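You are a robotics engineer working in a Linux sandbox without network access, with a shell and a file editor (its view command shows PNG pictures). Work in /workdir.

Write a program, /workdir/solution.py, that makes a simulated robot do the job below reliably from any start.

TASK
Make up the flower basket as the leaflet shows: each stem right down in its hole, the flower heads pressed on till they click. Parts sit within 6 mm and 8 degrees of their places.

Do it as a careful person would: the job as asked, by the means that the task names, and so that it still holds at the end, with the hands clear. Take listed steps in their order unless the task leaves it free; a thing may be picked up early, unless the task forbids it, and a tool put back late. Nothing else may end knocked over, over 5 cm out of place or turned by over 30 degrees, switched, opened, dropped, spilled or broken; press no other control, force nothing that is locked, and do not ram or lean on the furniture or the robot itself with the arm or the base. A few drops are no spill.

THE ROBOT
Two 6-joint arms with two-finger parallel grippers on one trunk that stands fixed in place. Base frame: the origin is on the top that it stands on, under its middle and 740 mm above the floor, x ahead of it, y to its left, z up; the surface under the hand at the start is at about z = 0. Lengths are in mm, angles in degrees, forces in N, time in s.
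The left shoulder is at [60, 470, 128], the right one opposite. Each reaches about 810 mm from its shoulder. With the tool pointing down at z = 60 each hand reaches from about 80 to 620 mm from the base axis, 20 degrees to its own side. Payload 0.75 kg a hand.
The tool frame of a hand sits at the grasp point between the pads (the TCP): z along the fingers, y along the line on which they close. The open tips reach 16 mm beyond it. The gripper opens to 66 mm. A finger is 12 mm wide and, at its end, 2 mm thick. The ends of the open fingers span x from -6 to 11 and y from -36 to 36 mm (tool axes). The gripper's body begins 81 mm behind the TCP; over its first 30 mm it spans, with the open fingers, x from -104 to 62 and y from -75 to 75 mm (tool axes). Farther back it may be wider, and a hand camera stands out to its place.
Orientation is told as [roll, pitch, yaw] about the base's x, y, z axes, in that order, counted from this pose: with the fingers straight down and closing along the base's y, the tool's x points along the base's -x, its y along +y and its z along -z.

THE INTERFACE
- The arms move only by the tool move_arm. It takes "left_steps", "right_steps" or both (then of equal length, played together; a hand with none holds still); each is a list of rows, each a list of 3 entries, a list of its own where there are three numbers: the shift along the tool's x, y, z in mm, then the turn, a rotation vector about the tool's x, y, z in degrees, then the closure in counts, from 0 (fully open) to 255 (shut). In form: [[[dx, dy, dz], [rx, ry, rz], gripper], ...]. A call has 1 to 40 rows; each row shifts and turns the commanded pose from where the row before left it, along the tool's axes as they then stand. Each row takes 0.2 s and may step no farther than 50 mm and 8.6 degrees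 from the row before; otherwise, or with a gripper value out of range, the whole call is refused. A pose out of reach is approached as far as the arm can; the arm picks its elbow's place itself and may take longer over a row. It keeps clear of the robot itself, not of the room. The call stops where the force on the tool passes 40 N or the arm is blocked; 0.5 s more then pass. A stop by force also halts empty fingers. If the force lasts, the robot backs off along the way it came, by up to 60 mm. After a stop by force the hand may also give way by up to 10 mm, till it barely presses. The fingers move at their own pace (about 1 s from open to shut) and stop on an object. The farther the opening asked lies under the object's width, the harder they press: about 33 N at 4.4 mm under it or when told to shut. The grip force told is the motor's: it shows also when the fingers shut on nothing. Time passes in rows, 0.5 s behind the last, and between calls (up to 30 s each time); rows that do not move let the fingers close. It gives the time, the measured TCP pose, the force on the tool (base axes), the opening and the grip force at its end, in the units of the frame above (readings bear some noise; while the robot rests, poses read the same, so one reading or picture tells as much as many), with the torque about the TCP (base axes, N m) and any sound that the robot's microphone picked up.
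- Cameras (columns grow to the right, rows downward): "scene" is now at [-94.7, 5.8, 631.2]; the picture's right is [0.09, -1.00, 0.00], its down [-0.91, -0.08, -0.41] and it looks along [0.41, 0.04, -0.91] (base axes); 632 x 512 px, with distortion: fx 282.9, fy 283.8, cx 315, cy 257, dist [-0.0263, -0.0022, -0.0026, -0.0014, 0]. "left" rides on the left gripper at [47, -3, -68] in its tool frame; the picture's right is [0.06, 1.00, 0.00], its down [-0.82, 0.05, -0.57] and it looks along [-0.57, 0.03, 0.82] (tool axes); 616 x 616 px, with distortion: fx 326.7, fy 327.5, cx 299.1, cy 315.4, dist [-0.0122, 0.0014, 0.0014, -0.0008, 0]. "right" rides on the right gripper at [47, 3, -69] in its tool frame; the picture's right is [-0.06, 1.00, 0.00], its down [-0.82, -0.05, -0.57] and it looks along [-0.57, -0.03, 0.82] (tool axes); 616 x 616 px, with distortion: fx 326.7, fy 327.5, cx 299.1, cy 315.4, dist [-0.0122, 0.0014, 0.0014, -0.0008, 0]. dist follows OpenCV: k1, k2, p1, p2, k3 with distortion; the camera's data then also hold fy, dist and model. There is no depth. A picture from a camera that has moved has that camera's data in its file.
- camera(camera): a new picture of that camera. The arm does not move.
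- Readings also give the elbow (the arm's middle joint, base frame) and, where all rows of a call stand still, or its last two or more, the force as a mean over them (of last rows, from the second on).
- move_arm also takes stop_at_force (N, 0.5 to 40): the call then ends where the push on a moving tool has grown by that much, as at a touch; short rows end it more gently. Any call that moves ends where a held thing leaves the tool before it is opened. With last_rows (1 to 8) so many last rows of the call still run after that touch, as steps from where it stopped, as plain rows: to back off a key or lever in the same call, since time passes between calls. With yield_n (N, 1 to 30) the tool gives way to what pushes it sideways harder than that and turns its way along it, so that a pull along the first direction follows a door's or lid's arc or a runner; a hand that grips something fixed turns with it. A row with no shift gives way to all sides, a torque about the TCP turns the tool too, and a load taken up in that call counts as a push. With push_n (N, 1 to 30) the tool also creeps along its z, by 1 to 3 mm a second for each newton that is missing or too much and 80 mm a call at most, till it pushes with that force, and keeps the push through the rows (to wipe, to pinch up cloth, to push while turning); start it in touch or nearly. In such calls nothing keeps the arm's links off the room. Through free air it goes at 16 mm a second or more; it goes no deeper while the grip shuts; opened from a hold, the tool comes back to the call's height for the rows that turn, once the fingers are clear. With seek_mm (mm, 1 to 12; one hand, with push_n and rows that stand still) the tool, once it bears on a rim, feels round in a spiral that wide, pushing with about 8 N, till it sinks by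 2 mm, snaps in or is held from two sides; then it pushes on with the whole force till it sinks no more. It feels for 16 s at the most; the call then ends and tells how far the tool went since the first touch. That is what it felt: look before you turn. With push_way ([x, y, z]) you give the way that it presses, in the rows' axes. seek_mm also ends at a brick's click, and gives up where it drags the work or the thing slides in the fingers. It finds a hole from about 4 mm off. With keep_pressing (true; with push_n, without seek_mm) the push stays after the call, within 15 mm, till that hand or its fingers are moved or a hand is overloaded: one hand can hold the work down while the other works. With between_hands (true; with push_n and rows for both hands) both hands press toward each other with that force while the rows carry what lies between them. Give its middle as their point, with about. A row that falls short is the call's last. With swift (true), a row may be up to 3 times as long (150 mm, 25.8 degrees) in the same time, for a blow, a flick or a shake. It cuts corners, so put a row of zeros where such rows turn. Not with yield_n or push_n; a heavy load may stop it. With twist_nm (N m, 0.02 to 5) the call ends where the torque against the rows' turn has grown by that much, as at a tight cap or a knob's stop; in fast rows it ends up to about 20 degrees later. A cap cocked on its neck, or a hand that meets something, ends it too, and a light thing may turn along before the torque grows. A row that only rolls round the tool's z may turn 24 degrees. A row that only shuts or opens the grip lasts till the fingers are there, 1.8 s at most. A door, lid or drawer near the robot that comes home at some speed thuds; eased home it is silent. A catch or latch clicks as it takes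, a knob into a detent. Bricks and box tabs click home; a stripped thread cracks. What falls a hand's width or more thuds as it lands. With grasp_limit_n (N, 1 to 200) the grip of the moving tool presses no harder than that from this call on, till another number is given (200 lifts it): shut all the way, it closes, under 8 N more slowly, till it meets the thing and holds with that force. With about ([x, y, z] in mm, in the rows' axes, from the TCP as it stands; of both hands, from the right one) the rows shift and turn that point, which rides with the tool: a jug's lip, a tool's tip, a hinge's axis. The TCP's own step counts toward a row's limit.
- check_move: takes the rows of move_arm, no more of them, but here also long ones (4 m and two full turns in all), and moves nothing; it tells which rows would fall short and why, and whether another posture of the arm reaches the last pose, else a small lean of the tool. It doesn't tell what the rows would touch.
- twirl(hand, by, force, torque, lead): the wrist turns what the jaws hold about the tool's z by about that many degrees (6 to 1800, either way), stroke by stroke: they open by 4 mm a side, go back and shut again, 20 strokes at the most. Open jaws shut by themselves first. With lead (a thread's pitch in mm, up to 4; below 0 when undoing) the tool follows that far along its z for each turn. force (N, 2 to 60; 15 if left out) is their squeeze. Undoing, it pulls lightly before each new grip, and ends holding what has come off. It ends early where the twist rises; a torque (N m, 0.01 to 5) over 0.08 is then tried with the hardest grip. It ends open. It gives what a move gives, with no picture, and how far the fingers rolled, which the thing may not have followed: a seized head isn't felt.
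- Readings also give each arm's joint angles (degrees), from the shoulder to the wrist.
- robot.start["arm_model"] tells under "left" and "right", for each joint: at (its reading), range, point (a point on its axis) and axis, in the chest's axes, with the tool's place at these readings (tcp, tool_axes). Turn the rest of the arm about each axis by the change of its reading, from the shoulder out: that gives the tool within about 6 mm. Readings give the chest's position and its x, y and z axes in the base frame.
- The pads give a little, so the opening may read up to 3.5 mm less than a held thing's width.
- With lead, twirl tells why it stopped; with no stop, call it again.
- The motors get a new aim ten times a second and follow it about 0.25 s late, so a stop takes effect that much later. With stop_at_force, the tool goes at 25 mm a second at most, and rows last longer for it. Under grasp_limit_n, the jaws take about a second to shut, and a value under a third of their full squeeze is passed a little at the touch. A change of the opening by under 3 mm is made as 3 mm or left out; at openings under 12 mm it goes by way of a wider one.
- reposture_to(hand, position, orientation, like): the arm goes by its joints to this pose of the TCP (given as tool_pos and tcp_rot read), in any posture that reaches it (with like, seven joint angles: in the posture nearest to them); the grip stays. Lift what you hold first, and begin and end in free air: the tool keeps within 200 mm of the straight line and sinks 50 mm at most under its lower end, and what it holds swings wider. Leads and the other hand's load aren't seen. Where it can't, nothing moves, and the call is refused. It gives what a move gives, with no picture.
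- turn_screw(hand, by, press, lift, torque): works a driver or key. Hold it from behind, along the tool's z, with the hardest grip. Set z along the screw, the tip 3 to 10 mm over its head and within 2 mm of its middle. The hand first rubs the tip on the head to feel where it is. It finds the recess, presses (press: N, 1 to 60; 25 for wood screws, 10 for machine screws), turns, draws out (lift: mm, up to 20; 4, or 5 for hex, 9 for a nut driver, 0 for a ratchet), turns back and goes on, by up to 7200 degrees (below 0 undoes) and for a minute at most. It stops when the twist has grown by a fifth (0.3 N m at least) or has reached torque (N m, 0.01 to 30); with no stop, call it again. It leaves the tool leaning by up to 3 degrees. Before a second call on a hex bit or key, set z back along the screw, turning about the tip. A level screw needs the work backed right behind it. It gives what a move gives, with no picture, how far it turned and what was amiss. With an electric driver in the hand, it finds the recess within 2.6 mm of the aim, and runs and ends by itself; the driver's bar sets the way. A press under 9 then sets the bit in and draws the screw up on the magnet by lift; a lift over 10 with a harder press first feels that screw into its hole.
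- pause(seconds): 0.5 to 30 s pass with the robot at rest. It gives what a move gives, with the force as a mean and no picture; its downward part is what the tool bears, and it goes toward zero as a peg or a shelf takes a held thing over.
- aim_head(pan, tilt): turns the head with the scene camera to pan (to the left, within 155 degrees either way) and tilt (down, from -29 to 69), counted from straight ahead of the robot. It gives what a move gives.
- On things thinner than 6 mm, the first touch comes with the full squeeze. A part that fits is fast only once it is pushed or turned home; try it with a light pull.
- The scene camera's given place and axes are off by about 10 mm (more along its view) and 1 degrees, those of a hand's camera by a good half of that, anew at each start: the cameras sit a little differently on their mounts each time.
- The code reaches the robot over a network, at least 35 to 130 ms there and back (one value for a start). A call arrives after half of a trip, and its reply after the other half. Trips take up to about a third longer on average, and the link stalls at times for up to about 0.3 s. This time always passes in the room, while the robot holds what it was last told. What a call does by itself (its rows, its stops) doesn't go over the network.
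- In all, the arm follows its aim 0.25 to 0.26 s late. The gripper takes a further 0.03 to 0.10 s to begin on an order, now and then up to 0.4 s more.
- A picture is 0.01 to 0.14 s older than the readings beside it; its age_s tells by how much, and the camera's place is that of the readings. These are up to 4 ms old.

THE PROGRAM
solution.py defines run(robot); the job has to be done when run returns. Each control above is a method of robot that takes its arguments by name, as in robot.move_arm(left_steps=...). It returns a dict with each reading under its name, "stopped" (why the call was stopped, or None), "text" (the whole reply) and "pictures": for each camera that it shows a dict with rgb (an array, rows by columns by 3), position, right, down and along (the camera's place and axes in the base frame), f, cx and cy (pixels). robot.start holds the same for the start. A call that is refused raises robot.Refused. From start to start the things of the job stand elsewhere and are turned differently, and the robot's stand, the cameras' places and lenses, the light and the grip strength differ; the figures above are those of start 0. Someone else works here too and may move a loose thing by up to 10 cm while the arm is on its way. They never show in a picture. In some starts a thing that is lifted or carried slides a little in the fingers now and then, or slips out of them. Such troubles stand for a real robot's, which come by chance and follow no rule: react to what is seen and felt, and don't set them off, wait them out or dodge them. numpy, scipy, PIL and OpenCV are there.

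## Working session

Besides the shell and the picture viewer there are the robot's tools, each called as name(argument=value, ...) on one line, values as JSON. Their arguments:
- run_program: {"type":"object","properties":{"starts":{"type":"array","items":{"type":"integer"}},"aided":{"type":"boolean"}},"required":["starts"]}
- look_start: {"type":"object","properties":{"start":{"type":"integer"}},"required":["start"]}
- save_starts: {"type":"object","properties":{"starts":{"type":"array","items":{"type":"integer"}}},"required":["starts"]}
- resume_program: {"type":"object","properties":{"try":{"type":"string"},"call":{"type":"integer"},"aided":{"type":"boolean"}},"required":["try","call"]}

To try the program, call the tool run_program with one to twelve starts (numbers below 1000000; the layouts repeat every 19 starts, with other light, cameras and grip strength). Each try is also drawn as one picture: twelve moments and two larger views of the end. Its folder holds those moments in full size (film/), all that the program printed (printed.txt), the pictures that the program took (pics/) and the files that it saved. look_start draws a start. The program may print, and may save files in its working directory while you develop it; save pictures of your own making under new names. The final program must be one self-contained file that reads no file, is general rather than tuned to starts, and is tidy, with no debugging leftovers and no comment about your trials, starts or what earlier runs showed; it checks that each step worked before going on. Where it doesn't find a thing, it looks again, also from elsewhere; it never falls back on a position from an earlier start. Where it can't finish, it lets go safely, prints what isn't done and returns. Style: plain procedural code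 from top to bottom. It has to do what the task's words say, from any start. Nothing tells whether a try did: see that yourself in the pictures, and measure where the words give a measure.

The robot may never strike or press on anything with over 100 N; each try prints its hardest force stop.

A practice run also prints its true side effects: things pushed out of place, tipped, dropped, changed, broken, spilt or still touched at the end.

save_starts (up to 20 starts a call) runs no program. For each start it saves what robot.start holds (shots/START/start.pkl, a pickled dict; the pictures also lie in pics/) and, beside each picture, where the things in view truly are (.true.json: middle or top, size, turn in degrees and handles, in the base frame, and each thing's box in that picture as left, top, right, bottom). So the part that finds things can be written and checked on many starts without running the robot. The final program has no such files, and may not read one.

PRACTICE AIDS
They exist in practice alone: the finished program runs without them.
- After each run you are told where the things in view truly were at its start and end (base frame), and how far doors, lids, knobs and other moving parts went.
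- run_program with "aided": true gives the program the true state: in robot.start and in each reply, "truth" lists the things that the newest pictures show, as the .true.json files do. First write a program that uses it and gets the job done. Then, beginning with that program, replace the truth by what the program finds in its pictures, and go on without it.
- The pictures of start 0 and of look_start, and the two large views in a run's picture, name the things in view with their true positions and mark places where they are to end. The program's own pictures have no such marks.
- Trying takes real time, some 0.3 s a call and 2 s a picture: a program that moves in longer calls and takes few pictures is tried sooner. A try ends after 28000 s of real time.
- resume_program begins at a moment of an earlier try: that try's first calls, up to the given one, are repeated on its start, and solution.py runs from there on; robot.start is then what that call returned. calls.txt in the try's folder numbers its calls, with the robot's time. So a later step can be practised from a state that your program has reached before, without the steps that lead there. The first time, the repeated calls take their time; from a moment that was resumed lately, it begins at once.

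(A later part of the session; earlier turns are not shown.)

```bash
cd /workdir
for s in 0 1 5 6 7 9 13 15 16; do echo "--- $s"; grep -m1 -A13 "> check_basket" runs/024_start$s/notes.txt | cut -c1-150; done
```

```text
--- 0
[595 t700] > check_basket 
[602 t708] settle 0.79 lily [272.16  23.36 108.2 ] tilt 2.9 true-est [-3.16  3.64 -1.2 ] tilt 2 z [21.0, 193.0] 
[602 t708] settle 0.95 pompom head [249.49  54.86 143.09] tilt 1.5 true-est [-3.49  4.14  0.91] tilt 2 z [124.0, 164.0] 
[602 t708] settle 0.92 pompom head [257.77  -4.82 143.22] tilt 0.7 true-est [-1.77  3.82  0.78] tilt 1 z [124.0, 164.0] 
[602 t708] settle 0.96 pompom head [309.34  26.03 143.03] tilt 1.4 true-est [-53.34 -27.03   0.97] tilt 1 z [124.0, 164.0] 
[602 t708] settle 0.94 cosmos head [218.49  19.3  107.39] tilt 0.9 true-est [-3.49  2.7  -0.39] tilt 0 z [94.0, 119.0] 
[602 t708] settle 0.75 cosmos head [304.82 -18.01 106.84] tilt 1.3 true-est [-1.82  4.01  0.16] tilt 2 z [93.0, 120.0] 
[602 t708] settle 0.97 cosmos head [296.02  76.32 107.59] tilt 0.6 true-est [-3.02  4.68 -0.59] tilt 0 z [94.0, 119.0] 
[602 t708] settle 0.30 long stem [305.63  31.18  72.7 ] tilt 5.9 true-est [0.37 1.82 4.3 ] tilt 2 z [22.0, 131.0] 
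[602 t708] settle 0.83 leaf sprig [235.76  73.46  69.57] tilt 2.9 true-est [-2.76  5.54 -3.57] tilt 0 z [22.0, 110.0] 
[602 t708] settle 0.94 leaf sprig [247.66 -31.67  65.6 ] tilt 0.8 true-est [-0.66  4.67  0.4 ] tilt 0 z [22.0, 110.0] 
[602 t708] settle 0.69 leaf sprig [334.85  31.55  64.55] tilt 1.8 true-est [-2.85  5.45  1.45] tilt 0 z [22.0, 110.0] 
[602 t708] #### Trouble: a part has left its place
[602 t708] > take_stock 
--- 1
[588 t728] > check_basket 
[597 t741] settle 0.90 lily [280.44  -6.07 103.06] tilt 2.1 true-est [-3.44 -2.93  3.94] tilt 2 z [21.0, 193.0] 
[597 t741] settle 0.97 pompom head [315.66  -2.9  144.5 ] tilt 2.2 true-est [-3.66 -2.1  -0.5 ] tilt 2 z [123.0, 164.0] 
[597 t741] settle 0.94 pompom head [259.52  22.55 144.78] tilt 1.3 true-est [-4.52 -2.55 -0.78] tilt 0 z [124.0, 164.0] 
[597 t741] settle 0.97 pompom head [261.1  -34.86 144.68] tilt 2.1 true-est [-6.1  54.86 -0.68] tilt 0 z [124.0, 164.0] 
[597 t741] settle 0.96 cosmos head [308.22 -54.44 108.95] tilt 0.7 true-est [-3.22 -2.56 -1.95] tilt 0 z [94.0, 119.0] 
[597 t741] settle 0.69 cosmos head [303.39  40.98 108.69] tilt 0.9 true-est [-3.39 -0.98 -1.69] tilt 0 z [94.0, 119.0] 
[597 t741] settle 0.93 cosmos head [222.8   -9.41 108.42] tilt 0.7 true-est [-4.8  -3.59 -1.42] tilt 0 z [94.0, 119.0] 
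[597 t741] settle 0.58 long stem [258.06  21.88  76.5 ] tilt 0.4 true-est [-3.06 -1.88  0.5 ] tilt 0 z [22.0, 131.0] 
[597 t741] settle 0.93 leaf sprig [339.29  -5.75  68.55] tilt 2.7 true-est [-2.29 -1.25 -2.55] tilt 0 z [22.0, 110.0] 
[597 t741] settle 0.89 leaf sprig [244.77  42.93  67.41] tilt 2.9 true-est [-3.77 -0.93 -1.41] tilt 0 z [22.0, 110.0] 
[597 t741] settle 0.93 leaf sprig [250.58 -63.57  66.41] tilt 1.1 true-est [-3.58 -2.43 -0.41] tilt 2 z [21.0, 111.0] 
[597 t741] #### Trouble: a part has left its place
[597 t741] > take_stock 
--- 5
[590 t693] > check_basket 
[597 t700] settle 0.77 lily [326.84  33.43 110.35] tilt 1.9 true-est [-2.84 -1.43 -3.35] tilt 2 z [21.0, 193.0] 
[597 t700] settle 0.96 pompom head [296.06  42.04 143.56] tilt 0.5 true-est [-3.06 -1.04  0.44] tilt 0 z [124.0, 164.0] 
[597 t700] settle 0.97 pompom head [352.39  62.69 143.31] tilt 1.9 true-est [-2.39 -1.69  0.69] tilt 2 z [123.0, 164.0] 
[597 t700] settle 0.93 pompom head [338.65   1.18 143.76] tilt 0.1 true-est [-45.65  39.82   0.24] tilt 0 z [124.0, 164.0] 
[597 t700] settle 0.97 cosmos head [312.59  89.27 107.59] tilt 1.9 true-est [-2.59 -1.27 -0.59] tilt 2 z [93.0, 120.0] 
[597 t700] settle 0.90 cosmos head [288.62  -4.2  107.58] tilt 0.7 true-est [-2.62 -1.8  -0.58] tilt 2 z [93.0, 120.0] 
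[597 t700] settle 0.85 cosmos head [382.62  22.59 107.09] tilt 1.8 true-est [-2.62 -1.59 -0.09] tilt 2 z [93.0, 120.0] 
[597 t700] settle 0.88 leaf sprig [372.    78.57  65.56] tilt 2.4 true-est [-2.   -1.57  0.44] tilt 0 z [22.0, 110.0] 
[597 t700] settle 0.93 leaf sprig [267.03  49.89  68.01] tilt 2.1 true-est [-1.03 -1.89 -2.01] tilt 2 z [21.0, 111.0] 
[597 t700] settle 0.89 leaf sprig [344.67 -25.74  66.59] tilt 1.5 true-est [-1.67 -1.26 -0.59] tilt 0 z [22.0, 110.0] 
[598 t703] #### set 16 snaps 6 cpu 38 wall 1472
--- 6
[603 t737] > check_basket 
[612 t750] settle 0.76 lily [336.66  -1.69 110.65] tilt 2.4 true-est [ 1.34 -1.31 -3.65] tilt 2 z [21.0, 193.0] 
[612 t750] settle 0.94 pompom head [323.79  24.72 144.28] tilt 2.5 true-est [ 1.21 -1.72 -0.28] tilt 2 z [123.0, 164.0] 
[612 t750] settle 0.97 pompom head [371.42  -5.35 143.89] tilt 1.4 true-est [ 1.58 -1.65  0.11] tilt 0 z [124.0, 164.0] 
[612 t750] settle 0.96 pompom head [314.25 -32.56 144.33] tilt 3.0 true-est [10.75 55.56 -0.33] tilt 2 z [123.0, 164.0] 
[612 t750] settle 0.80 cosmos head [366.07  44.07 108.03] tilt 1.7 true-est [ 1.93 -0.07 -1.03] tilt 2 z [93.0, 120.0] 
[612 t750] settle 0.95 cosmos head [362.64 -54.26 108.46] tilt 0.9 true-est [ 2.36 -1.74 -1.46] tilt 0 z [94.0, 119.0] 
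[612 t750] settle 0.95 cosmos head [281.73  -2.41 109.03] tilt 0.9 true-est [ 1.27 -0.59 -2.03] tilt 0 z [94.0, 119.0] 
[612 t750] settle 0.09 leaf sprig [396.14  -9.42  66.95] tilt 1.3 true-est [-90.14 -48.58  -0.95] tilt 0 z [22.0, 110.0] 
[612 t750] settle 0.87 leaf sprig [309.1   49.53  66.6 ] tilt 3.2 true-est [ 1.9  -0.53 -0.6 ] tilt 2 z [21.0, 111.0] 
[612 t750] settle 0.94 leaf sprig [303.24 -57.6   68.65] tilt 2.4 true-est [ 2.76 -0.4  -2.65] tilt 0 z [22.0, 110.0] 
[612 t750] #### Trouble: a part has left its place
[612 t750] > take_stock 
[614 t753] > seek leaf sprig
--- 7
[596 t705] > check_basket 
[604 t714] settle 0.70 lily [307.84  38.84 109.68] tilt 1.7 true-est [-2.84  1.16 -2.68] tilt 2 z [21.0, 193.0] 
[604 t714] settle 0.96 pompom head [293.56  71.1  144.21] tilt 1.5 true-est [-2.56  1.9  -0.21] tilt 2 z [124.0, 164.0] 
[604 t714] settle 0.91 pompom head [286.65   8.75 144.23] tilt 1.1 true-est [-2.65  1.25 -0.23] tilt 0 z [124.0, 164.0] 
[604 t714] settle 0.93 pompom head [339.54  32.55 143.66] tilt 2.2 true-est [-55.54 -22.55   0.34] tilt 0 z [124.0, 164.0] 
[604 t714] settle 0.95 cosmos head [251.78  47.5  108.62] tilt 0.9 true-est [-2.78  0.5  -1.62] tilt 2 z [93.0, 120.0] 
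[604 t714] settle 0.87 cosmos head [329.17 -13.98 108.63] tilt 0.5 true-est [-2.17 -0.02 -1.63] tilt 0 z [94.0, 119.0] 
[604 t714] settle 0.97 cosmos head [342.63  80.1  108.79] tilt 0.4 true-est [-2.63  1.9  -1.79] tilt 0 z [94.0, 119.0] 
[604 t714] settle 0.94 leaf sprig [280.75  95.31  69.54] tilt 4.1 true-est [ 0.25  0.69 -3.54] tilt 2 z [21.0, 111.0] 
[604 t714] settle 0.89 leaf sprig [367.41  28.84  66.88] tilt 2.6 true-est [-0.41  1.16 -0.88] tilt 0 z [22.0, 110.0] 
[604 t714] settle 0.93 leaf sprig [268.42 -11.47  68.  ] tilt 1.1 true-est [-1.42  1.47 -2.  ] tilt 2 z [21.0, 111.0] 
[604 t714] #### Trouble: a part has left its place
[604 t714] > take_stock 
[606 t717] > seek leaf sprig
--- 9
[634 t758] > check_basket 
[642 t767] settle 0.81 lily [329.48 -84.98 108.98] tilt 1.8 true-est [-4.48  1.98 -1.98] tilt 2 z [21.0, 193.0] 
[642 t767] settle 0.95 pompom head [313.79 -49.22 143.05] tilt 2.2 true-est [-3.79  2.22  0.95] tilt 1 z [124.0, 164.0] 
[642 t767] settle 0.94 pompom head [ 309.19 -115.36  143.51] tilt 2.2 true-est [-4.19  2.36  0.49] tilt 2 z [123.0, 164.0] 
[642 t767] settle 0.97 pompom head [361.82 -88.75 144.13] tilt 0.7 true-est [-3.82  1.75 -0.13] tilt 2 z [123.0, 164.0] 
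[642 t767] settle 0.91 cosmos head [363.03 -38.58 108.98] tilt 0.5 true-est [-3.03  2.58 -1.98] tilt 0 z [94.0, 119.0] 
[642 t767] settle 0.97 cosmos head [ 351.19 -133.67  107.53] tilt 1.2 true-est [-3.19  1.67 -0.53] tilt 0 z [94.0, 119.0] 
[642 t767] settle 0.95 cosmos head [271.88 -75.44 107.6 ] tilt 0.9 true-est [-2.88  2.44 -0.6 ] tilt 2 z [93.0, 120.0] 
[642 t767] settle 0.94 leaf sprig [388.58 -90.23  70.31] tilt 6.2 true-est [-0.58  1.23 -4.31] tilt 0 z [22.0, 110.0] 
[642 t767] settle 0.90 leaf sprig [302.58 -24.39  62.65] tilt 2.5 true-est [-0.58 -0.61  3.35] tilt 0 z [22.0, 110.0] 
[642 t767] settle 0.91 leaf sprig [ 290.71 -132.11   63.18] tilt 2.4 true-est [-1.71  1.11  2.82] tilt 0 z [22.0, 110.0] 
[642 t767] #### Trouble: a part has left its place
[642 t767] > take_stock 
[644 t771] > seek leaf sprig
--- 13
[615 t718] > check_basket 
[622 t726] settle 0.79 lily [337.88  16.6  109.74] tilt 1.7 true-est [ 0.12  2.4  -2.74] tilt 2 z [21.0, 193.0] 
[622 t726] settle 0.96 pompom head [320.77  49.49 143.68] tilt 1.3 true-est [0.23 2.51 0.32] tilt 2 z [123.0, 164.0] 
[622 t726] settle 0.88 pompom head [318.91 -12.82 143.65] tilt 1.1 true-est [0.09 1.82 0.35] tilt 1 z [124.0, 164.0] 
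[622 t726] settle 0.93 pompom head [372.95  16.8  143.48] tilt 1.7 true-est [-53.95 -27.8    0.52] tilt 1 z [124.0, 164.0] 
[622 t726] settle 0.97 cosmos head [364.42  63.29 108.83] tilt 0.9 true-est [ 1.58  1.71 -1.83] tilt 0 z [94.0, 119.0] 
[622 t726] settle 0.87 cosmos head [362.   -32.92 107.89] tilt 0.4 true-est [ 1.    0.92 -0.89] tilt 0 z [94.0, 119.0] 
[622 t726] settle 0.93 cosmos head [281.5   15.64 107.78] tilt 2.1 true-est [ 0.5   1.36 -0.78] tilt 2 z [93.0, 120.0] 
[622 t726] settle 0.92 leaf sprig [306.04  69.57  68.13] tilt 3.8 true-est [ 0.96  1.43 -2.13] tilt 2 z [21.0, 111.0] 
[622 t726] settle 0.91 leaf sprig [396.27  13.84  66.59] tilt 1.4 true-est [ 1.73  2.16 -0.59] tilt 0 z [22.0, 110.0] 
[622 t726] settle 0.91 leaf sprig [303.33 -38.34  66.26] tilt 3.5 true-est [ 0.67  2.34 -0.26] tilt 2 z [21.0, 111.0] 
[623 t728] #### set 16 snaps 6 cpu 45 wall 1567
--- 15
[614 t751] > check_basket 
[621 t759] settle 0.79 lily [293.59  26.05 109.48] tilt 1.6 true-est [-0.59 -3.05 -2.48] tilt 2 z [21.0, 193.0] 
[621 t759] settle 0.95 pompom head [300.87  64.68 144.39] tilt 1.6 true-est [ 0.13 -1.68 -0.39] tilt 2 z [123.0, 164.0] 
[621 t759] settle 0.93 pompom head [257.89  18.93 144.49] tilt 2.1 true-est [-0.89 -1.93 -0.49] tilt 2 z [123.0, 164.0] 
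[621 t759] settle 0.91 pompom head [315.7    6.33 144.81] tilt 0.9 true-est [-14.7   56.67  -0.81] tilt 2 z [123.0, 164.0] 
[621 t759] settle 0.97 cosmos head [250.14  63.72 109.1 ] tilt 0.7 true-est [-0.14 -1.72 -2.1 ] tilt 0 z [94.0, 119.0] 
[621 t759] settle 0.94 cosmos head [282.2  -24.19 109.02] tilt 2.6 true-est [-0.2  -2.81 -2.02] tilt 2 z [93.0, 120.0] 
[621 t759] settle 0.94 cosmos head [343.64  47.41 109.47] tilt 0.8 true-est [ 1.36 -4.41 -2.47] tilt 0 z [94.0, 119.0] 
[621 t759] settle 0.92 leaf sprig [301.76  88.44  67.88] tilt 5.2 true-est [ 3.24 -2.44 -1.88] tilt 2 z [21.0, 111.0] 
[621 t759] settle 0.94 leaf sprig [231.55   7.1   68.03] tilt 2.6 true-est [ 1.45 -2.1  -2.03] tilt 2 z [21.0, 111.0] 
[621 t759] settle 0.91 leaf sprig [337.35 -12.08  67.73] tilt 3.4 true-est [ 1.65 -2.92 -1.73] tilt 0 z [22.0, 110.0] 
[621 t759] #### Trouble: a part has left its place
[621 t759] > take_stock 
[623 t762] > seek leaf sprig
--- 16
[604 t719] > check_basket 
[613 t731] settle 0.90 lily [284.01 -77.85 108.77] tilt 2.1 true-est [ 0.99  2.85 -1.77] tilt 2 z [21.0, 193.0] 
[613 t731] settle 0.91 pompom head [298.22 -44.31 145.94] tilt 2.2 true-est [ 0.78  4.31 -1.94] tilt 2 z [124.0, 164.0] 
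[613 t731] settle 0.94 pompom head [254.97 -78.99 144.72] tilt 2.2 true-est [ 1.03  3.99 -0.72] tilt 2 z [123.0, 164.0] 
[613 t731] settle 0.95 pompom head [ 307.37 -107.51  145.1 ] tilt 2.1 true-est [-51.37  32.51  -1.1 ] tilt 2 z [123.0, 164.0] 
[613 t731] settle 0.97 cosmos head [339.85 -71.64 108.74] tilt 2.0 true-est [ 1.15  4.64 -1.74] tilt 2 z [93.0, 120.0] 
[613 t731] settle 0.96 cosmos head [255.73 -29.9  109.31] tilt 0.5 true-est [ 0.27  3.9  -2.31] tilt 0 z [94.0, 119.0] 
[613 t731] settle 0.97 cosmos head [ 260.4  -126.77  108.99] tilt 0.2 true-est [ 1.6   3.77 -1.99] tilt 0 z [94.0, 119.0] 
[613 t731] settle 0.94 leaf sprig [224.06 -79.81  69.73] tilt 0.1 true-est [ 0.94  3.81 -3.73] tilt 0 z [22.0, 110.0] 
[613 t731] settle 0.94 leaf sprig [313.76 -20.78  69.44] tilt 2.2 true-est [ 1.24  4.78 -3.44] tilt 2 z [21.0, 111.0] 
[613 t731] settle 0.95 leaf sprig [ 319.07 -128.56   69.55] tilt 0.4 true-est [ 1.93  4.56 -3.55] tilt 0 z [22.0, 110.0] 
[614 t735] #### set 16 snaps 6 cpu 44 wall 1551
```

```bash
cd /workdir && for x in "15 did.not.stay" "9 not.gripped" "13 not.gripped" "13 no.free.way" "6 not.where" "1 lily.is.not"; do set -- $x; echo "--- $1"; grep -m1 -B7 -A9 -E "Trouble.*$2" runs/024_start$1/notes.txt | cut -c1-150; done
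```

```text
--- 15
[193 t242] settle 0.94 short stem [251.9   66.24 102.27] tilt 1.3 true-est [-3.9  -4.24  2.73] tilt 0 z [65.0, 144.0] 
[193 t242] measure foot in seat [-1.55 -1.96 46.26] tilt 1.4 in hand [22.7  -0.62 74.01] basket [297.72  31.39  -5.43] width 10.8 
[197 t246] come_to miss [-0.02  0.25 -0.46] 
[198 t248] lower to 21.0: [-0.68  1.56 25.77] F [0.5 0.6 4.3] 
[199 t250] lower to -2: [-1.17  3.69  3.21] F [-0.4  1.9 11.2] 
[207 t262] relax load 21.0 snaps 0 
[211 t265] settle 0.93 short stem [252.34  63.22  64.46] tilt 0.4 true-est [-1.34  0.78 -2.46] tilt 0 z [22.0, 101.0] 
[211 t265] #### Trouble: the short stem did not stay in its place
[211 t265] > take_stock 
[214 t270] > seek short stem
[220 t278] search short stem [249.76  64.87  61.82] tilt 1.2 worth 1.62 true-est [ 1.24 -0.87  0.18] tilt 0 z [22.0, 101.0] 
[220 t278] choose_grip == short stem [249.76  64.87  61.82] tilt 1.2 hold ['left', 65.0, 20.0, 9.0] worth 8.5 open 33.6 lean 20 
[223 t282] settle 0.92 short stem [250.14  65.07  61.88] tilt 0.8 true-est [ 0.86 -1.07  0.12] tilt 0 z [22.0, 101.0] 
[227 t289] pick_up width 10.8 
[234 t296] settle 0.95 short stem [293.01 -25.53 155.82] tilt 0.8 true-est [-1.01 -1.47  2.18] tilt 1 z [118.0, 197.0] 
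[234 t296] measure foot in seat [ 7.18  8.16 95.98] tilt 0.9 in hand [24.08  0.44 71.1 ] basket [292.69  27.93  -1.3 ] width 10.8 
[234 t296] hover hole 6 worth 8.9 q [64.4  27.51 79.51  1.73 53.25 -4.89] 
--- 9
[369 t440] come_to miss [-0.32  0.35 -1.68] 
[370 t441] lower to -2.0: [-0.14 -0.88  0.57] F [ 11.1 -15.    2.9] 
!! 373 heard: snap
[374 t447] relax load 9.0 snaps 1 
[378 t450] settle 0.91 cosmos head [364.3  -37.57 107.46] tilt 0.8 true-est [-4.3   1.57 -0.46] tilt 0 z [94.0, 119.0] 
[378 t450] choose_grip == cosmos head [286.5  251.66  16.59] tilt 0.0 hold ['left', 21.0, 20.0, 9.0] worth 8.2 open 66 lean 20 
[381 t454] settle 0.92 cosmos head [288.27 250.79  16.71] tilt 0.1 true-est [-3.27  2.21  0.29] tilt 0 z [4.0, 29.0] 
[386 t463] #### Trouble: the cosmos head was not gripped as planned
[386 t463] > take_stock 
[389 t467] > seek cosmos head
[395 t476] search cosmos head [299.81 176.42  17.62] tilt 13.4 worth 1.70 true-est [-4.81  0.58 -0.62] tilt 0 z [4.0, 29.0] 
[401 t482] search cosmos head [297.34 176.6   17.91] tilt 3.9 worth 1.87 true-est [-2.34  0.4  -0.91] tilt 0 z [4.0, 29.0] 
[401 t482] choose_grip == cosmos head [297.34 176.6   17.91] tilt 3.9 hold ['left', 21.0, 30.0, 9.0] worth 8.8 open 66 lean 28 
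[404 t487] settle 0.87 cosmos head [297.31 175.97  17.94] tilt 3.6 true-est [-2.31  1.03 -0.94] tilt 0 z [4.0, 29.0] 
[408 t494] pick_up width 32.2 
[414 t499] settle 0.94 short stem [273.91 -76.86  60.94] tilt 0.3 true-est [-3.91  1.86  1.06] tilt 0 z [22.0, 101.0] 
[414 t499] settle 0.87 cosmos head [268.12 -74.52 156.09] tilt 0.4 true-est [-3.12  1.52  0.91] tilt 3 z [143.0, 171.0] 
--- 13
[394 t459] come_to miss [ 0.44 -0.16  1.14] 
[395 t460] lower to -2.0: [-3.17 -0.09  2.98] F [ 0.1 -1.7  6.2] 
!! 397 heard: snap
[398 t464] relax load 6.0 snaps 2 
[402 t468] settle 0.90 cosmos head [365.01  62.86 104.17] tilt 0.3 true-est [0.99 3.14 2.83] tilt 0 z [94.0, 119.0] 
[402 t468] choose_grip == cosmos head [254.51 330.28  16.62] tilt 0.0 hold ['left', 21.0, 20.0, 9.0] worth 7.2 open 66 lean 20 
[405 t472] settle 0.92 cosmos head [254.4  328.87  16.73] tilt 0.1 true-est [2.6  3.13 0.27] tilt 0 z [4.0, 29.0] 
[410 t481] #### Trouble: the cosmos head was not gripped as planned
[410 t481] > take_stock 
[414 t486] > seek cosmos head
[420 t495] search cosmos head [288.08 273.6   17.65] tilt 11.6 worth 1.83 true-est [-0.08  3.4  -0.65] tilt 0 z [4.0, 29.0] 
[420 t495] choose_grip == cosmos head [288.08 273.6   17.65] tilt 11.6 hold ['left', 21.0, 10.0, 9.0] worth 7.5 open 66 lean 22 
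[423 t499] settle 0.92 cosmos head [288.11 273.98  17.61] tilt 11.6 true-est [-0.11  3.02 -0.61] tilt 0 z [4.0, 29.0] 
[429 t508] pick_up width 32.2 
[435 t514] settle 0.83 short stem [280.19  17.93  63.89] tilt 1.1 true-est [-0.19  1.07 -1.89] tilt 0 z [22.0, 101.0] 
[435 t514] settle 0.59 cosmos head [278.38  18.87 160.9 ] tilt 0.8 true-est [-0.38  0.13  0.1 ] tilt 11 z [142.0, 180.0] 
[435 t514] measure foot in seat [ 1.22  0.14 53.4 ] tilt 0.6 in hand [ 5.79  0.16 25.46] basket [335.28  14.74  -0.38] width 32.2 
--- 13
[420 t495] choose_grip == cosmos head [288.08 273.6   17.65] tilt 11.6 hold ['left', 21.0, 10.0, 9.0] worth 7.5 open 66 lean 22 
[423 t499] settle 0.92 cosmos head [288.11 273.98  17.61] tilt 11.6 true-est [-0.11  3.02 -0.61] tilt 0 z [4.0, 29.0] 
[429 t508] pick_up width 32.2 
[435 t514] settle 0.83 short stem [280.19  17.93  63.89] tilt 1.1 true-est [-0.19  1.07 -1.89] tilt 0 z [22.0, 101.0] 
[435 t514] settle 0.59 cosmos head [278.38  18.87 160.9 ] tilt 0.8 true-est [-0.38  0.13  0.1 ] tilt 11 z [142.0, 180.0] 
[435 t514] measure foot in seat [ 1.22  0.14 53.4 ] tilt 0.6 in hand [ 5.79  0.16 25.46] basket [335.28  14.74  -0.38] width 32.2 
[435 t514] hover hole 4 worth 8.6 q [ 61.86  25.17  75.2    6.46  72.3  -41.52] 
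[439 t518] #### Trouble: no free way for the arm
[439 t518] > take_stock 
[449 t529] settle 0.84 short stem [280.67  18.13  64.  ] tilt 2.0 true-est [-0.67  0.87 -2.  ] tilt 0 z [22.0, 101.0] 
[449 t529] settle 0.69 cosmos head [278.45  17.8  159.38] tilt 1.7 true-est [-0.45 -0.8   0.62] tilt 12 z [141.0, 178.0] 
[449 t529] measure foot in seat [ 2.23 -0.09 52.1 ] tilt 1.6 in hand [ 7.18 -0.93 24.8 ] basket [335.39  14.89  -0.2 ] width 43.1 
[449 t529] hover hole 4 worth 8.6 q [ 62.15  25.47  74.99   5.72  72.04 -41.14] 
[455 t535] settle 0.79 short stem [279.87  18.19  63.34] tilt 1.5 true-est [ 0.13  0.81 -1.34] tilt 0 z [22.0, 101.0] 
[455 t535] settle 0.83 cosmos head [278.62  15.16 124.34] tilt 8.2 true-est [ 0.38  1.84 -0.34] tilt 12 z [105.0, 143.0] 
[455 t535] measure foot in seat [ 0.22 -0.76 17.88] tilt 10.0 in hand [ 7.18  0.09 23.45] basket [334.94  15.2   -0.16] width 43.1 cpu 2.0
[464 t545] come_to miss [-0.63  0.08  1.31] 
--- 6
[144 t169] come_to miss [ 0.35  0.47 -0.04] 
[145 t170] lower to 21.0: [-0.12 -0.73 20.91] F [2.2 1.7 3. ] 
[146 t173] lower to -2: [-0.97 -0.09  0.37] F [1.  0.9 6.2] 
[147 t174] relax load 0.0 snaps 0 
[151 t177] settle 0.85 leaf sprig [397.53  -7.19  66.57] tilt 1.1 true-est [ 2.47 -2.81 -0.57] tilt 0 z [22.0, 110.0] 
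[151 t177] choose_grip == leaf sprig [ 272.18 -340.62   50.46] tilt 3.0 hold ['right', 65.0, 20.0, 9.0] worth 8.4 open 48 lean 23 
[154 t181] settle 0.00 leaf sprig [ 272.18 -340.62   50.46] tilt 3.0 true-est [282.82 108.62 -39.46] tilt 83 z [-13.0, 36.0] 
[154 t181] #### Trouble: the leaf sprig is not where it was
[154 t181] > take_stock 
[157 t185] > seek leaf sprig
[170 t202] search leaf sprig [ 533.35 -262.26   25.62] tilt 118.4 worth 1.13 true-est [ 21.65  30.26 -14.62] tilt 83 z [-13.0, 36.0] 
[176 t208] search leaf sprig [394.92  -7.12  71.56] tilt 7.3 worth 1.20 true-est [ 5.08 -2.88 -5.56] tilt 0 z [22.0, 110.0] 
[176 t208] choose_grip == leaf sprig [394.92  -7.12  71.56] tilt 7.3 hold ['right', 65.0, 30.0, 9.0] worth 0.7 open 48 lean 26 
[179 t212] settle 0.74 leaf sprig [393.54  -9.06  71.65] tilt 6.9 true-est [ 6.46 -0.94 -5.65] tilt 0 z [22.0, 110.0] 
[183 t219] pick_up width 20.7 
[189 t223] settle 0.92 leaf sprig [305.19 -52.24 164.22] tilt 3.6 true-est [ 1.81 -2.76 -1.22] tilt 6 z [118.0, 208.0] 
[189 t223] measure foot in seat [-7.06  1.14 98.16] tilt 3.6 in hand [29.9  -1.96 72.82] basket [336.31  -4.38   0.31] width 20.7 
--- 1
[529 t651] come_to miss [-0.47 -0.18  0.07] 
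[530 t653] lower to -2.0: [0.58 1.5  2.57] F [ 0.4 -1.4  6.6] 
!! 532 heard: snap
[533 t657] relax load 6.0 snaps 6 
[537 t660] settle 0.96 pompom head [259.32  23.18 143.48] tilt 0.8 true-est [-4.32 -3.18  0.52] tilt 0 z [124.0, 164.0] 
[537 t660] choose_grip == lily [ 346.76 -191.99   13.64] tilt 83.5 hold ['right', 155.0, 50.0, 9.0] worth 4.2 open 60 lean 35 
[541 t666] settle 0.00 lily [ 346.76 -191.99   13.64] tilt 83.5 true-est [ 2.24 25.99 -1.64] tilt 84 z [-28.0, 53.0] 
[541 t666] #### Trouble: the lily is not where it was
[541 t666] > take_stock 
[544 t669] > seek lily
[551 t678] search lily [ 355.2  -163.9     9.41] tilt 83.4 worth 1.62 true-est [-6.2  -2.1   2.59] tilt 84 z [-28.0, 53.0] 
[551 t678] choose_grip == lily [ 355.2  -163.9     9.41] tilt 83.4 hold ['right', 155.0, 90.0, 12.5] worth 1.3 open 60 lean 14 
[554 t682] settle 0.70 lily [ 357.78 -163.4     9.55] tilt 83.2 true-est [-8.78 -2.6   2.45] tilt 84 z [-28.0, 53.0] 
[558 t689] pick_up width 29.3 
[565 t700] settle 0.86 lily [274.94  -6.14 258.05] tilt 1.5 true-est [-5.94 -0.86 -0.05] tilt 4 z [172.0, 345.0] 
[565 t700] measure foot in seat [  3.07  -5.83 150.69] tilt 1.7 in hand [159.17   3.12   9.3 ] basket [279.69  -4.92   0.35] width 28.8 
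[565 t700] hover hole 0 worth 6.5 q [ 78.88  13.85 124.97  44.   -57.88 -27.21] 
```

```bash
cd /workdir && for s in 0 1 5 6 7 9 13 15 16; do sed '/> check_basket/q' runs/024_start$s/notes.txt > /tmp/n$s.txt; echo "--- $s: lowers $(grep -c 'lower to [2-9]' /tmp/n$s.txt) head-lowers $(grep -c 'lower to -2.0' /tmp/n$s.txt) loads $(grep relax /tmp/n$s.txt | awk '{printf "%s ", $5}') lay $(grep -c '> lay' /tmp/n$s.txt) ph $(grep -c '> press' /tmp/n$s.txt)"; done; grep -B6 -A3 "basket has been moved" /tmp/n1.txt | cut -c1-170
```

```text
--- 0: lowers 10 head-lowers 6 loads 0.0 0.0 0.0 0.0 0.0 0.0 0.0 0.0 0.0 6.0 6.0 6.0 6.0 6.0 6.0 0.0  lay 0 ph 0
--- 1: lowers 10 head-lowers 6 loads 0.0 0.0 0.0 0.0 0.0 0.0 0.0 0.0 0.0 3.0 0 9.0 6.0 6.0 6.0 6.0 0.0  lay 1 ph 0
--- 5: lowers 10 head-lowers 6 loads 0.0 0.0 0 0.0 0.0 0.0 0.0 0.0 0.0 0.0 9.0 9.0 9.0 6.0 12.0 0.0 0.0  lay 1 ph 0
--- 6: lowers 10 head-lowers 6 loads 0.0 0.0 0.0 0.0 0.0 0.0 0.0 0.0 0.0 3.0 9.0 6.0 3.0 6.0 6.0 0.0  lay 0 ph 0
--- 7: lowers 11 head-lowers 6 loads 0.0 0.0 0.0 0.0 0.0 0.0 0.0 0.0 0.0 6.0 6.0 6.0 3.0 6.0 12.0 0.0  lay 0 ph 0
--- 9: lowers 10 head-lowers 7 loads 0.0 0.0 21.0 0.0 0.0 0.0 0.0 0.0 0.0 9.0 9.0 3.0 12.0 15.0 12.0 0.0  lay 0 ph 0
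--- 13: lowers 10 head-lowers 6 loads 0.0 0.0 0.0 0.0 0.0 0.0 0.0 0.0 0.0 6.0 6.0 9.0 9.0 6.0 9.0 0.0  lay 0 ph 0
--- 15: lowers 11 head-lowers 6 loads 0.0 0.0 0.0 0.0 21.0 0.0 0.0 3.0 0.0 0.0 3.0 6.0 9.0 6.0 9.0 6.0 0.0  lay 0 ph 0
--- 16: lowers 10 head-lowers 6 loads 0.0 0.0 0.0 0.0 0.0 0.0 0.0 0.0 0.0 3.0 12.0 6.0 9.0 6.0 6.0 0.0  lay 0 ph 0
!! 334 heard: snap
[335 t416] relax load 3.0 snaps 1 
[339 t419] settle 0.90 cosmos head [308.25 -54.11 107.  ] tilt 0.2 true-est [-3.25 -2.89 -0.  ] tilt 0 z [94.0, 119.0] 
[339 t419] choose_grip == cosmos head [230.78 299.67  16.5 ] tilt 0.0 hold ['left', 21.0, 20.0, 9.0] worth 8.1 open 66 lean 20 
[342 t423] settle 0.92 cosmos head [230.99 299.63  16.53] tilt 0.1 true-est [-5.99 -4.63  0.47] tilt 0 z [4.0, 29.0] 
[346 t431] pick_up width 33.7 
[350 t434] #### Trouble: the basket has been moved
[350 t434] > take_stock 
[357 t442] #### Trouble: the basket has been moved
[357 t442] > take_stock 
[363 t447] #### Trouble: the basket has been moved
[363 t447] > take_stock 
[366 t450] > lay_down 
[369 t457] relax load 0 snaps 1 
```

```bash
cd /workdir && ls && wc -l src/* && cat dev/build.sh && cat dev/e17.py
```

```text
dev
pics
runs
shots
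solution.py
src
start0
  150 src/10_geometry.py
  183 src/20_arm.py
   89 src/30_camera.py
  118 src/40_calibrate.py
  111 src/50_things.py
  418 src/55_vision.py
  208 src/60_plan.py
  212 src/70_survey.py
  162 src/75_grips.py
  398 src/80_job.py
 2049 total
#!/bin/bash
cd /workdir; if [ "$1" = final ]; then cat src/*.py > solution.py; else cat src/*.py dev/devlib.py dev/${1:-e17}.py > solution.py; fi; python -c "import solution"


import traceback, copy
def _state():
    return copy.deepcopy((ARM, {k: v for k, v in WORLD.items() if k not in ('rng', 'scene')}))
_R = []
def _tag(): return f'[{_R[0].n} t{_R[0].t:.0f}]'
class Spy2:
    def __init__(s, robot): s.r = robot; s.start = robot.start; s.Refused = robot.Refused; s.n = 0; s.last = None; s.t = 0; s.truth = []
    def __getattr__(s, name):
        f = getattr(s.r, name)
        def call(**kw):
            r = f(**kw); s.n += 1; s.last = r; s.t = r.get('time_s', s.t)
            if name == 'camera': s.truth = r.get('truth', [])
            elif 'aim' in ARM.get('right', {}): MOVES.append(dict(n=s.n, name=name, kw=kw, r={k: v for k, v in r.items() if k not in ('text', 'truth', 'pictures')}, aim={h: ARM[h]['aim'].copy() for h in ARM}, cmd={h: ARM[h]['command'].copy() for h in ARM}, by=[f.name for f in traceback.extract_stack()[-8:-1]]))
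            for l in r['text'].split('\n'):
                if 'leant' in l or 'heard' in l or l.startswith('stopped'): note('!!', s.n, l[:200])
            return r
        return call
_look = look
def look(robot, camera):
    v = _look(robot, camera)
    LOG.append(dict(n=robot.n, view={k: copy.deepcopy(x) for k, x in v.items() if k != 'rgb'}, state=_state(), truth=robot.truth, stack=[f.name for f in traceback.extract_stack()[-9:-1]]))
    return v
def _true(part):
    c = [t for t in _R[0].truth if t['name'] == part['kind']]
    if not c: return ''
    t = min(c, key=lambda t: norm(np.array(t['centre']) - middle(part))); return f"true-est {np.array(t['centre'])-middle(part)} tilt {t['tilt']} z {t['foot_top_z']}"
def _d(part): return f"{part['kind']} {middle(part)} tilt {angle_between(axis_of(part['pose']), UP):.1f}"
def _wrap(name, after=None, before=None):
    f = globals()[name]
    def g(*a, **k):
        t = time.process_time()
        if before: note(_tag(), '>', name, before(*a, **k))
        r = f(*a, **k)
        if after:
            s = after(r, *a, **k)
            if s is not None: note(_tag(), name, s, f'cpu {time.process_time()-t:.1f}' if time.process_time() - t > 1.5 else '')
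        return r
    globals()[name] = g
_wrap('prepare', lambda r, robot: '; '.join(_d(p) for p in WORLD['parts'] if not buried(p) and 'head' not in p['kind']) + f" n={len(WORLD['parts'])} walls {WORLD['walls']} basket {basket_values(WORLD['basket']['pose'])}")
_wrap('choose_grip', lambda g, kind: f"== {_d(g['part'])} hold {[g['hold'][0]] + [float(x) for x in g['hold'][1:]]} worth {g['worth']:.1f} open {g['opening']} lean {angle_between(axis_of(g['part']['pose'] @ g['tool']), -UP):.0f}")
_wrap('settle', lambda r, part, views, *a: f"{r:.2f} {_d(part)} {_true(part)}" if 'survey' not in [f.name for f in traceback.extract_stack()] else None)
_wrap('pick_up', lambda r, robot, g: f"width {ARM[g['hand']]['width']}")
_wrap('hover', lambda w, robot, h: w and f"hole {w['hole']} worth {w['worth']:.1f} q {w['down']}")
_wrap('measure', lambda v, robot, h, way, *a: f"foot in seat {origin(inverse(seat_of(ARM[h]['holds']['kind'], way['hole'])) @ ARM[h]['holds']['pose'])} tilt {angle_between(axis_of(ARM[h]['holds']['pose']), UP):.1f} in hand {origin(ARM[h]['in hand'])} basket {origin(WORLD['basket']['pose'])} width {ARM[h]['width']}")
_wrap('come_to', lambda r, robot, h, p, t, *a: f"miss {t - place(tool_now(h), p)}" if a[0] < 1.2 else None)
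_wrap('lower', lambda r, robot, h, hole, height: f"to {height}: {origin(inverse(seat_of(ARM[h]['holds']['kind'], hole)) @ tool_now(h) @ ARM[h]['in hand'])} F {ARM[h]['force']}")
_wrap('relax', lambda r, robot, h, load=0: f"load {load} snaps {WORLD['snaps']}")
_wrap('search', lambda p, kind, views: p and f"{_d(p)} worth {p['worth']:.2f} {_true(p)}")
for _n in ('take_stock', 'lay_down', 'press_home', 'check_basket'): _wrap(_n, None, lambda *a: '')
_wrap('survey', None, lambda robot, k: k)
_wrap('seek', None, lambda robot, k, *a, **kw: k)
_print = print
def print(*a, **k):
    if 'file' not in k: note(_tag(), '####', *a)
    if any(isinstance(x, ValueError) for x in a): note(traceback.format_exc())
    _print(*a, **k)
_run = run
def run(robot):
    robot = Spy2(robot); _R.append(robot); t0 = time.process_time(); w0 = time.time()
    try: _run(robot)
    except Exception: print(traceback.format_exc()[-900:])
    finally:
        pickle.dump(dict(log=LOG, moves=MOVES, end=_state()), open('log.pkl', 'wb'))
        print(f"set {len(set_parts())} snaps {WORLD['snaps']} cpu {time.process_time()-t0:.0f} wall {time.time()-w0:.0f}")
```

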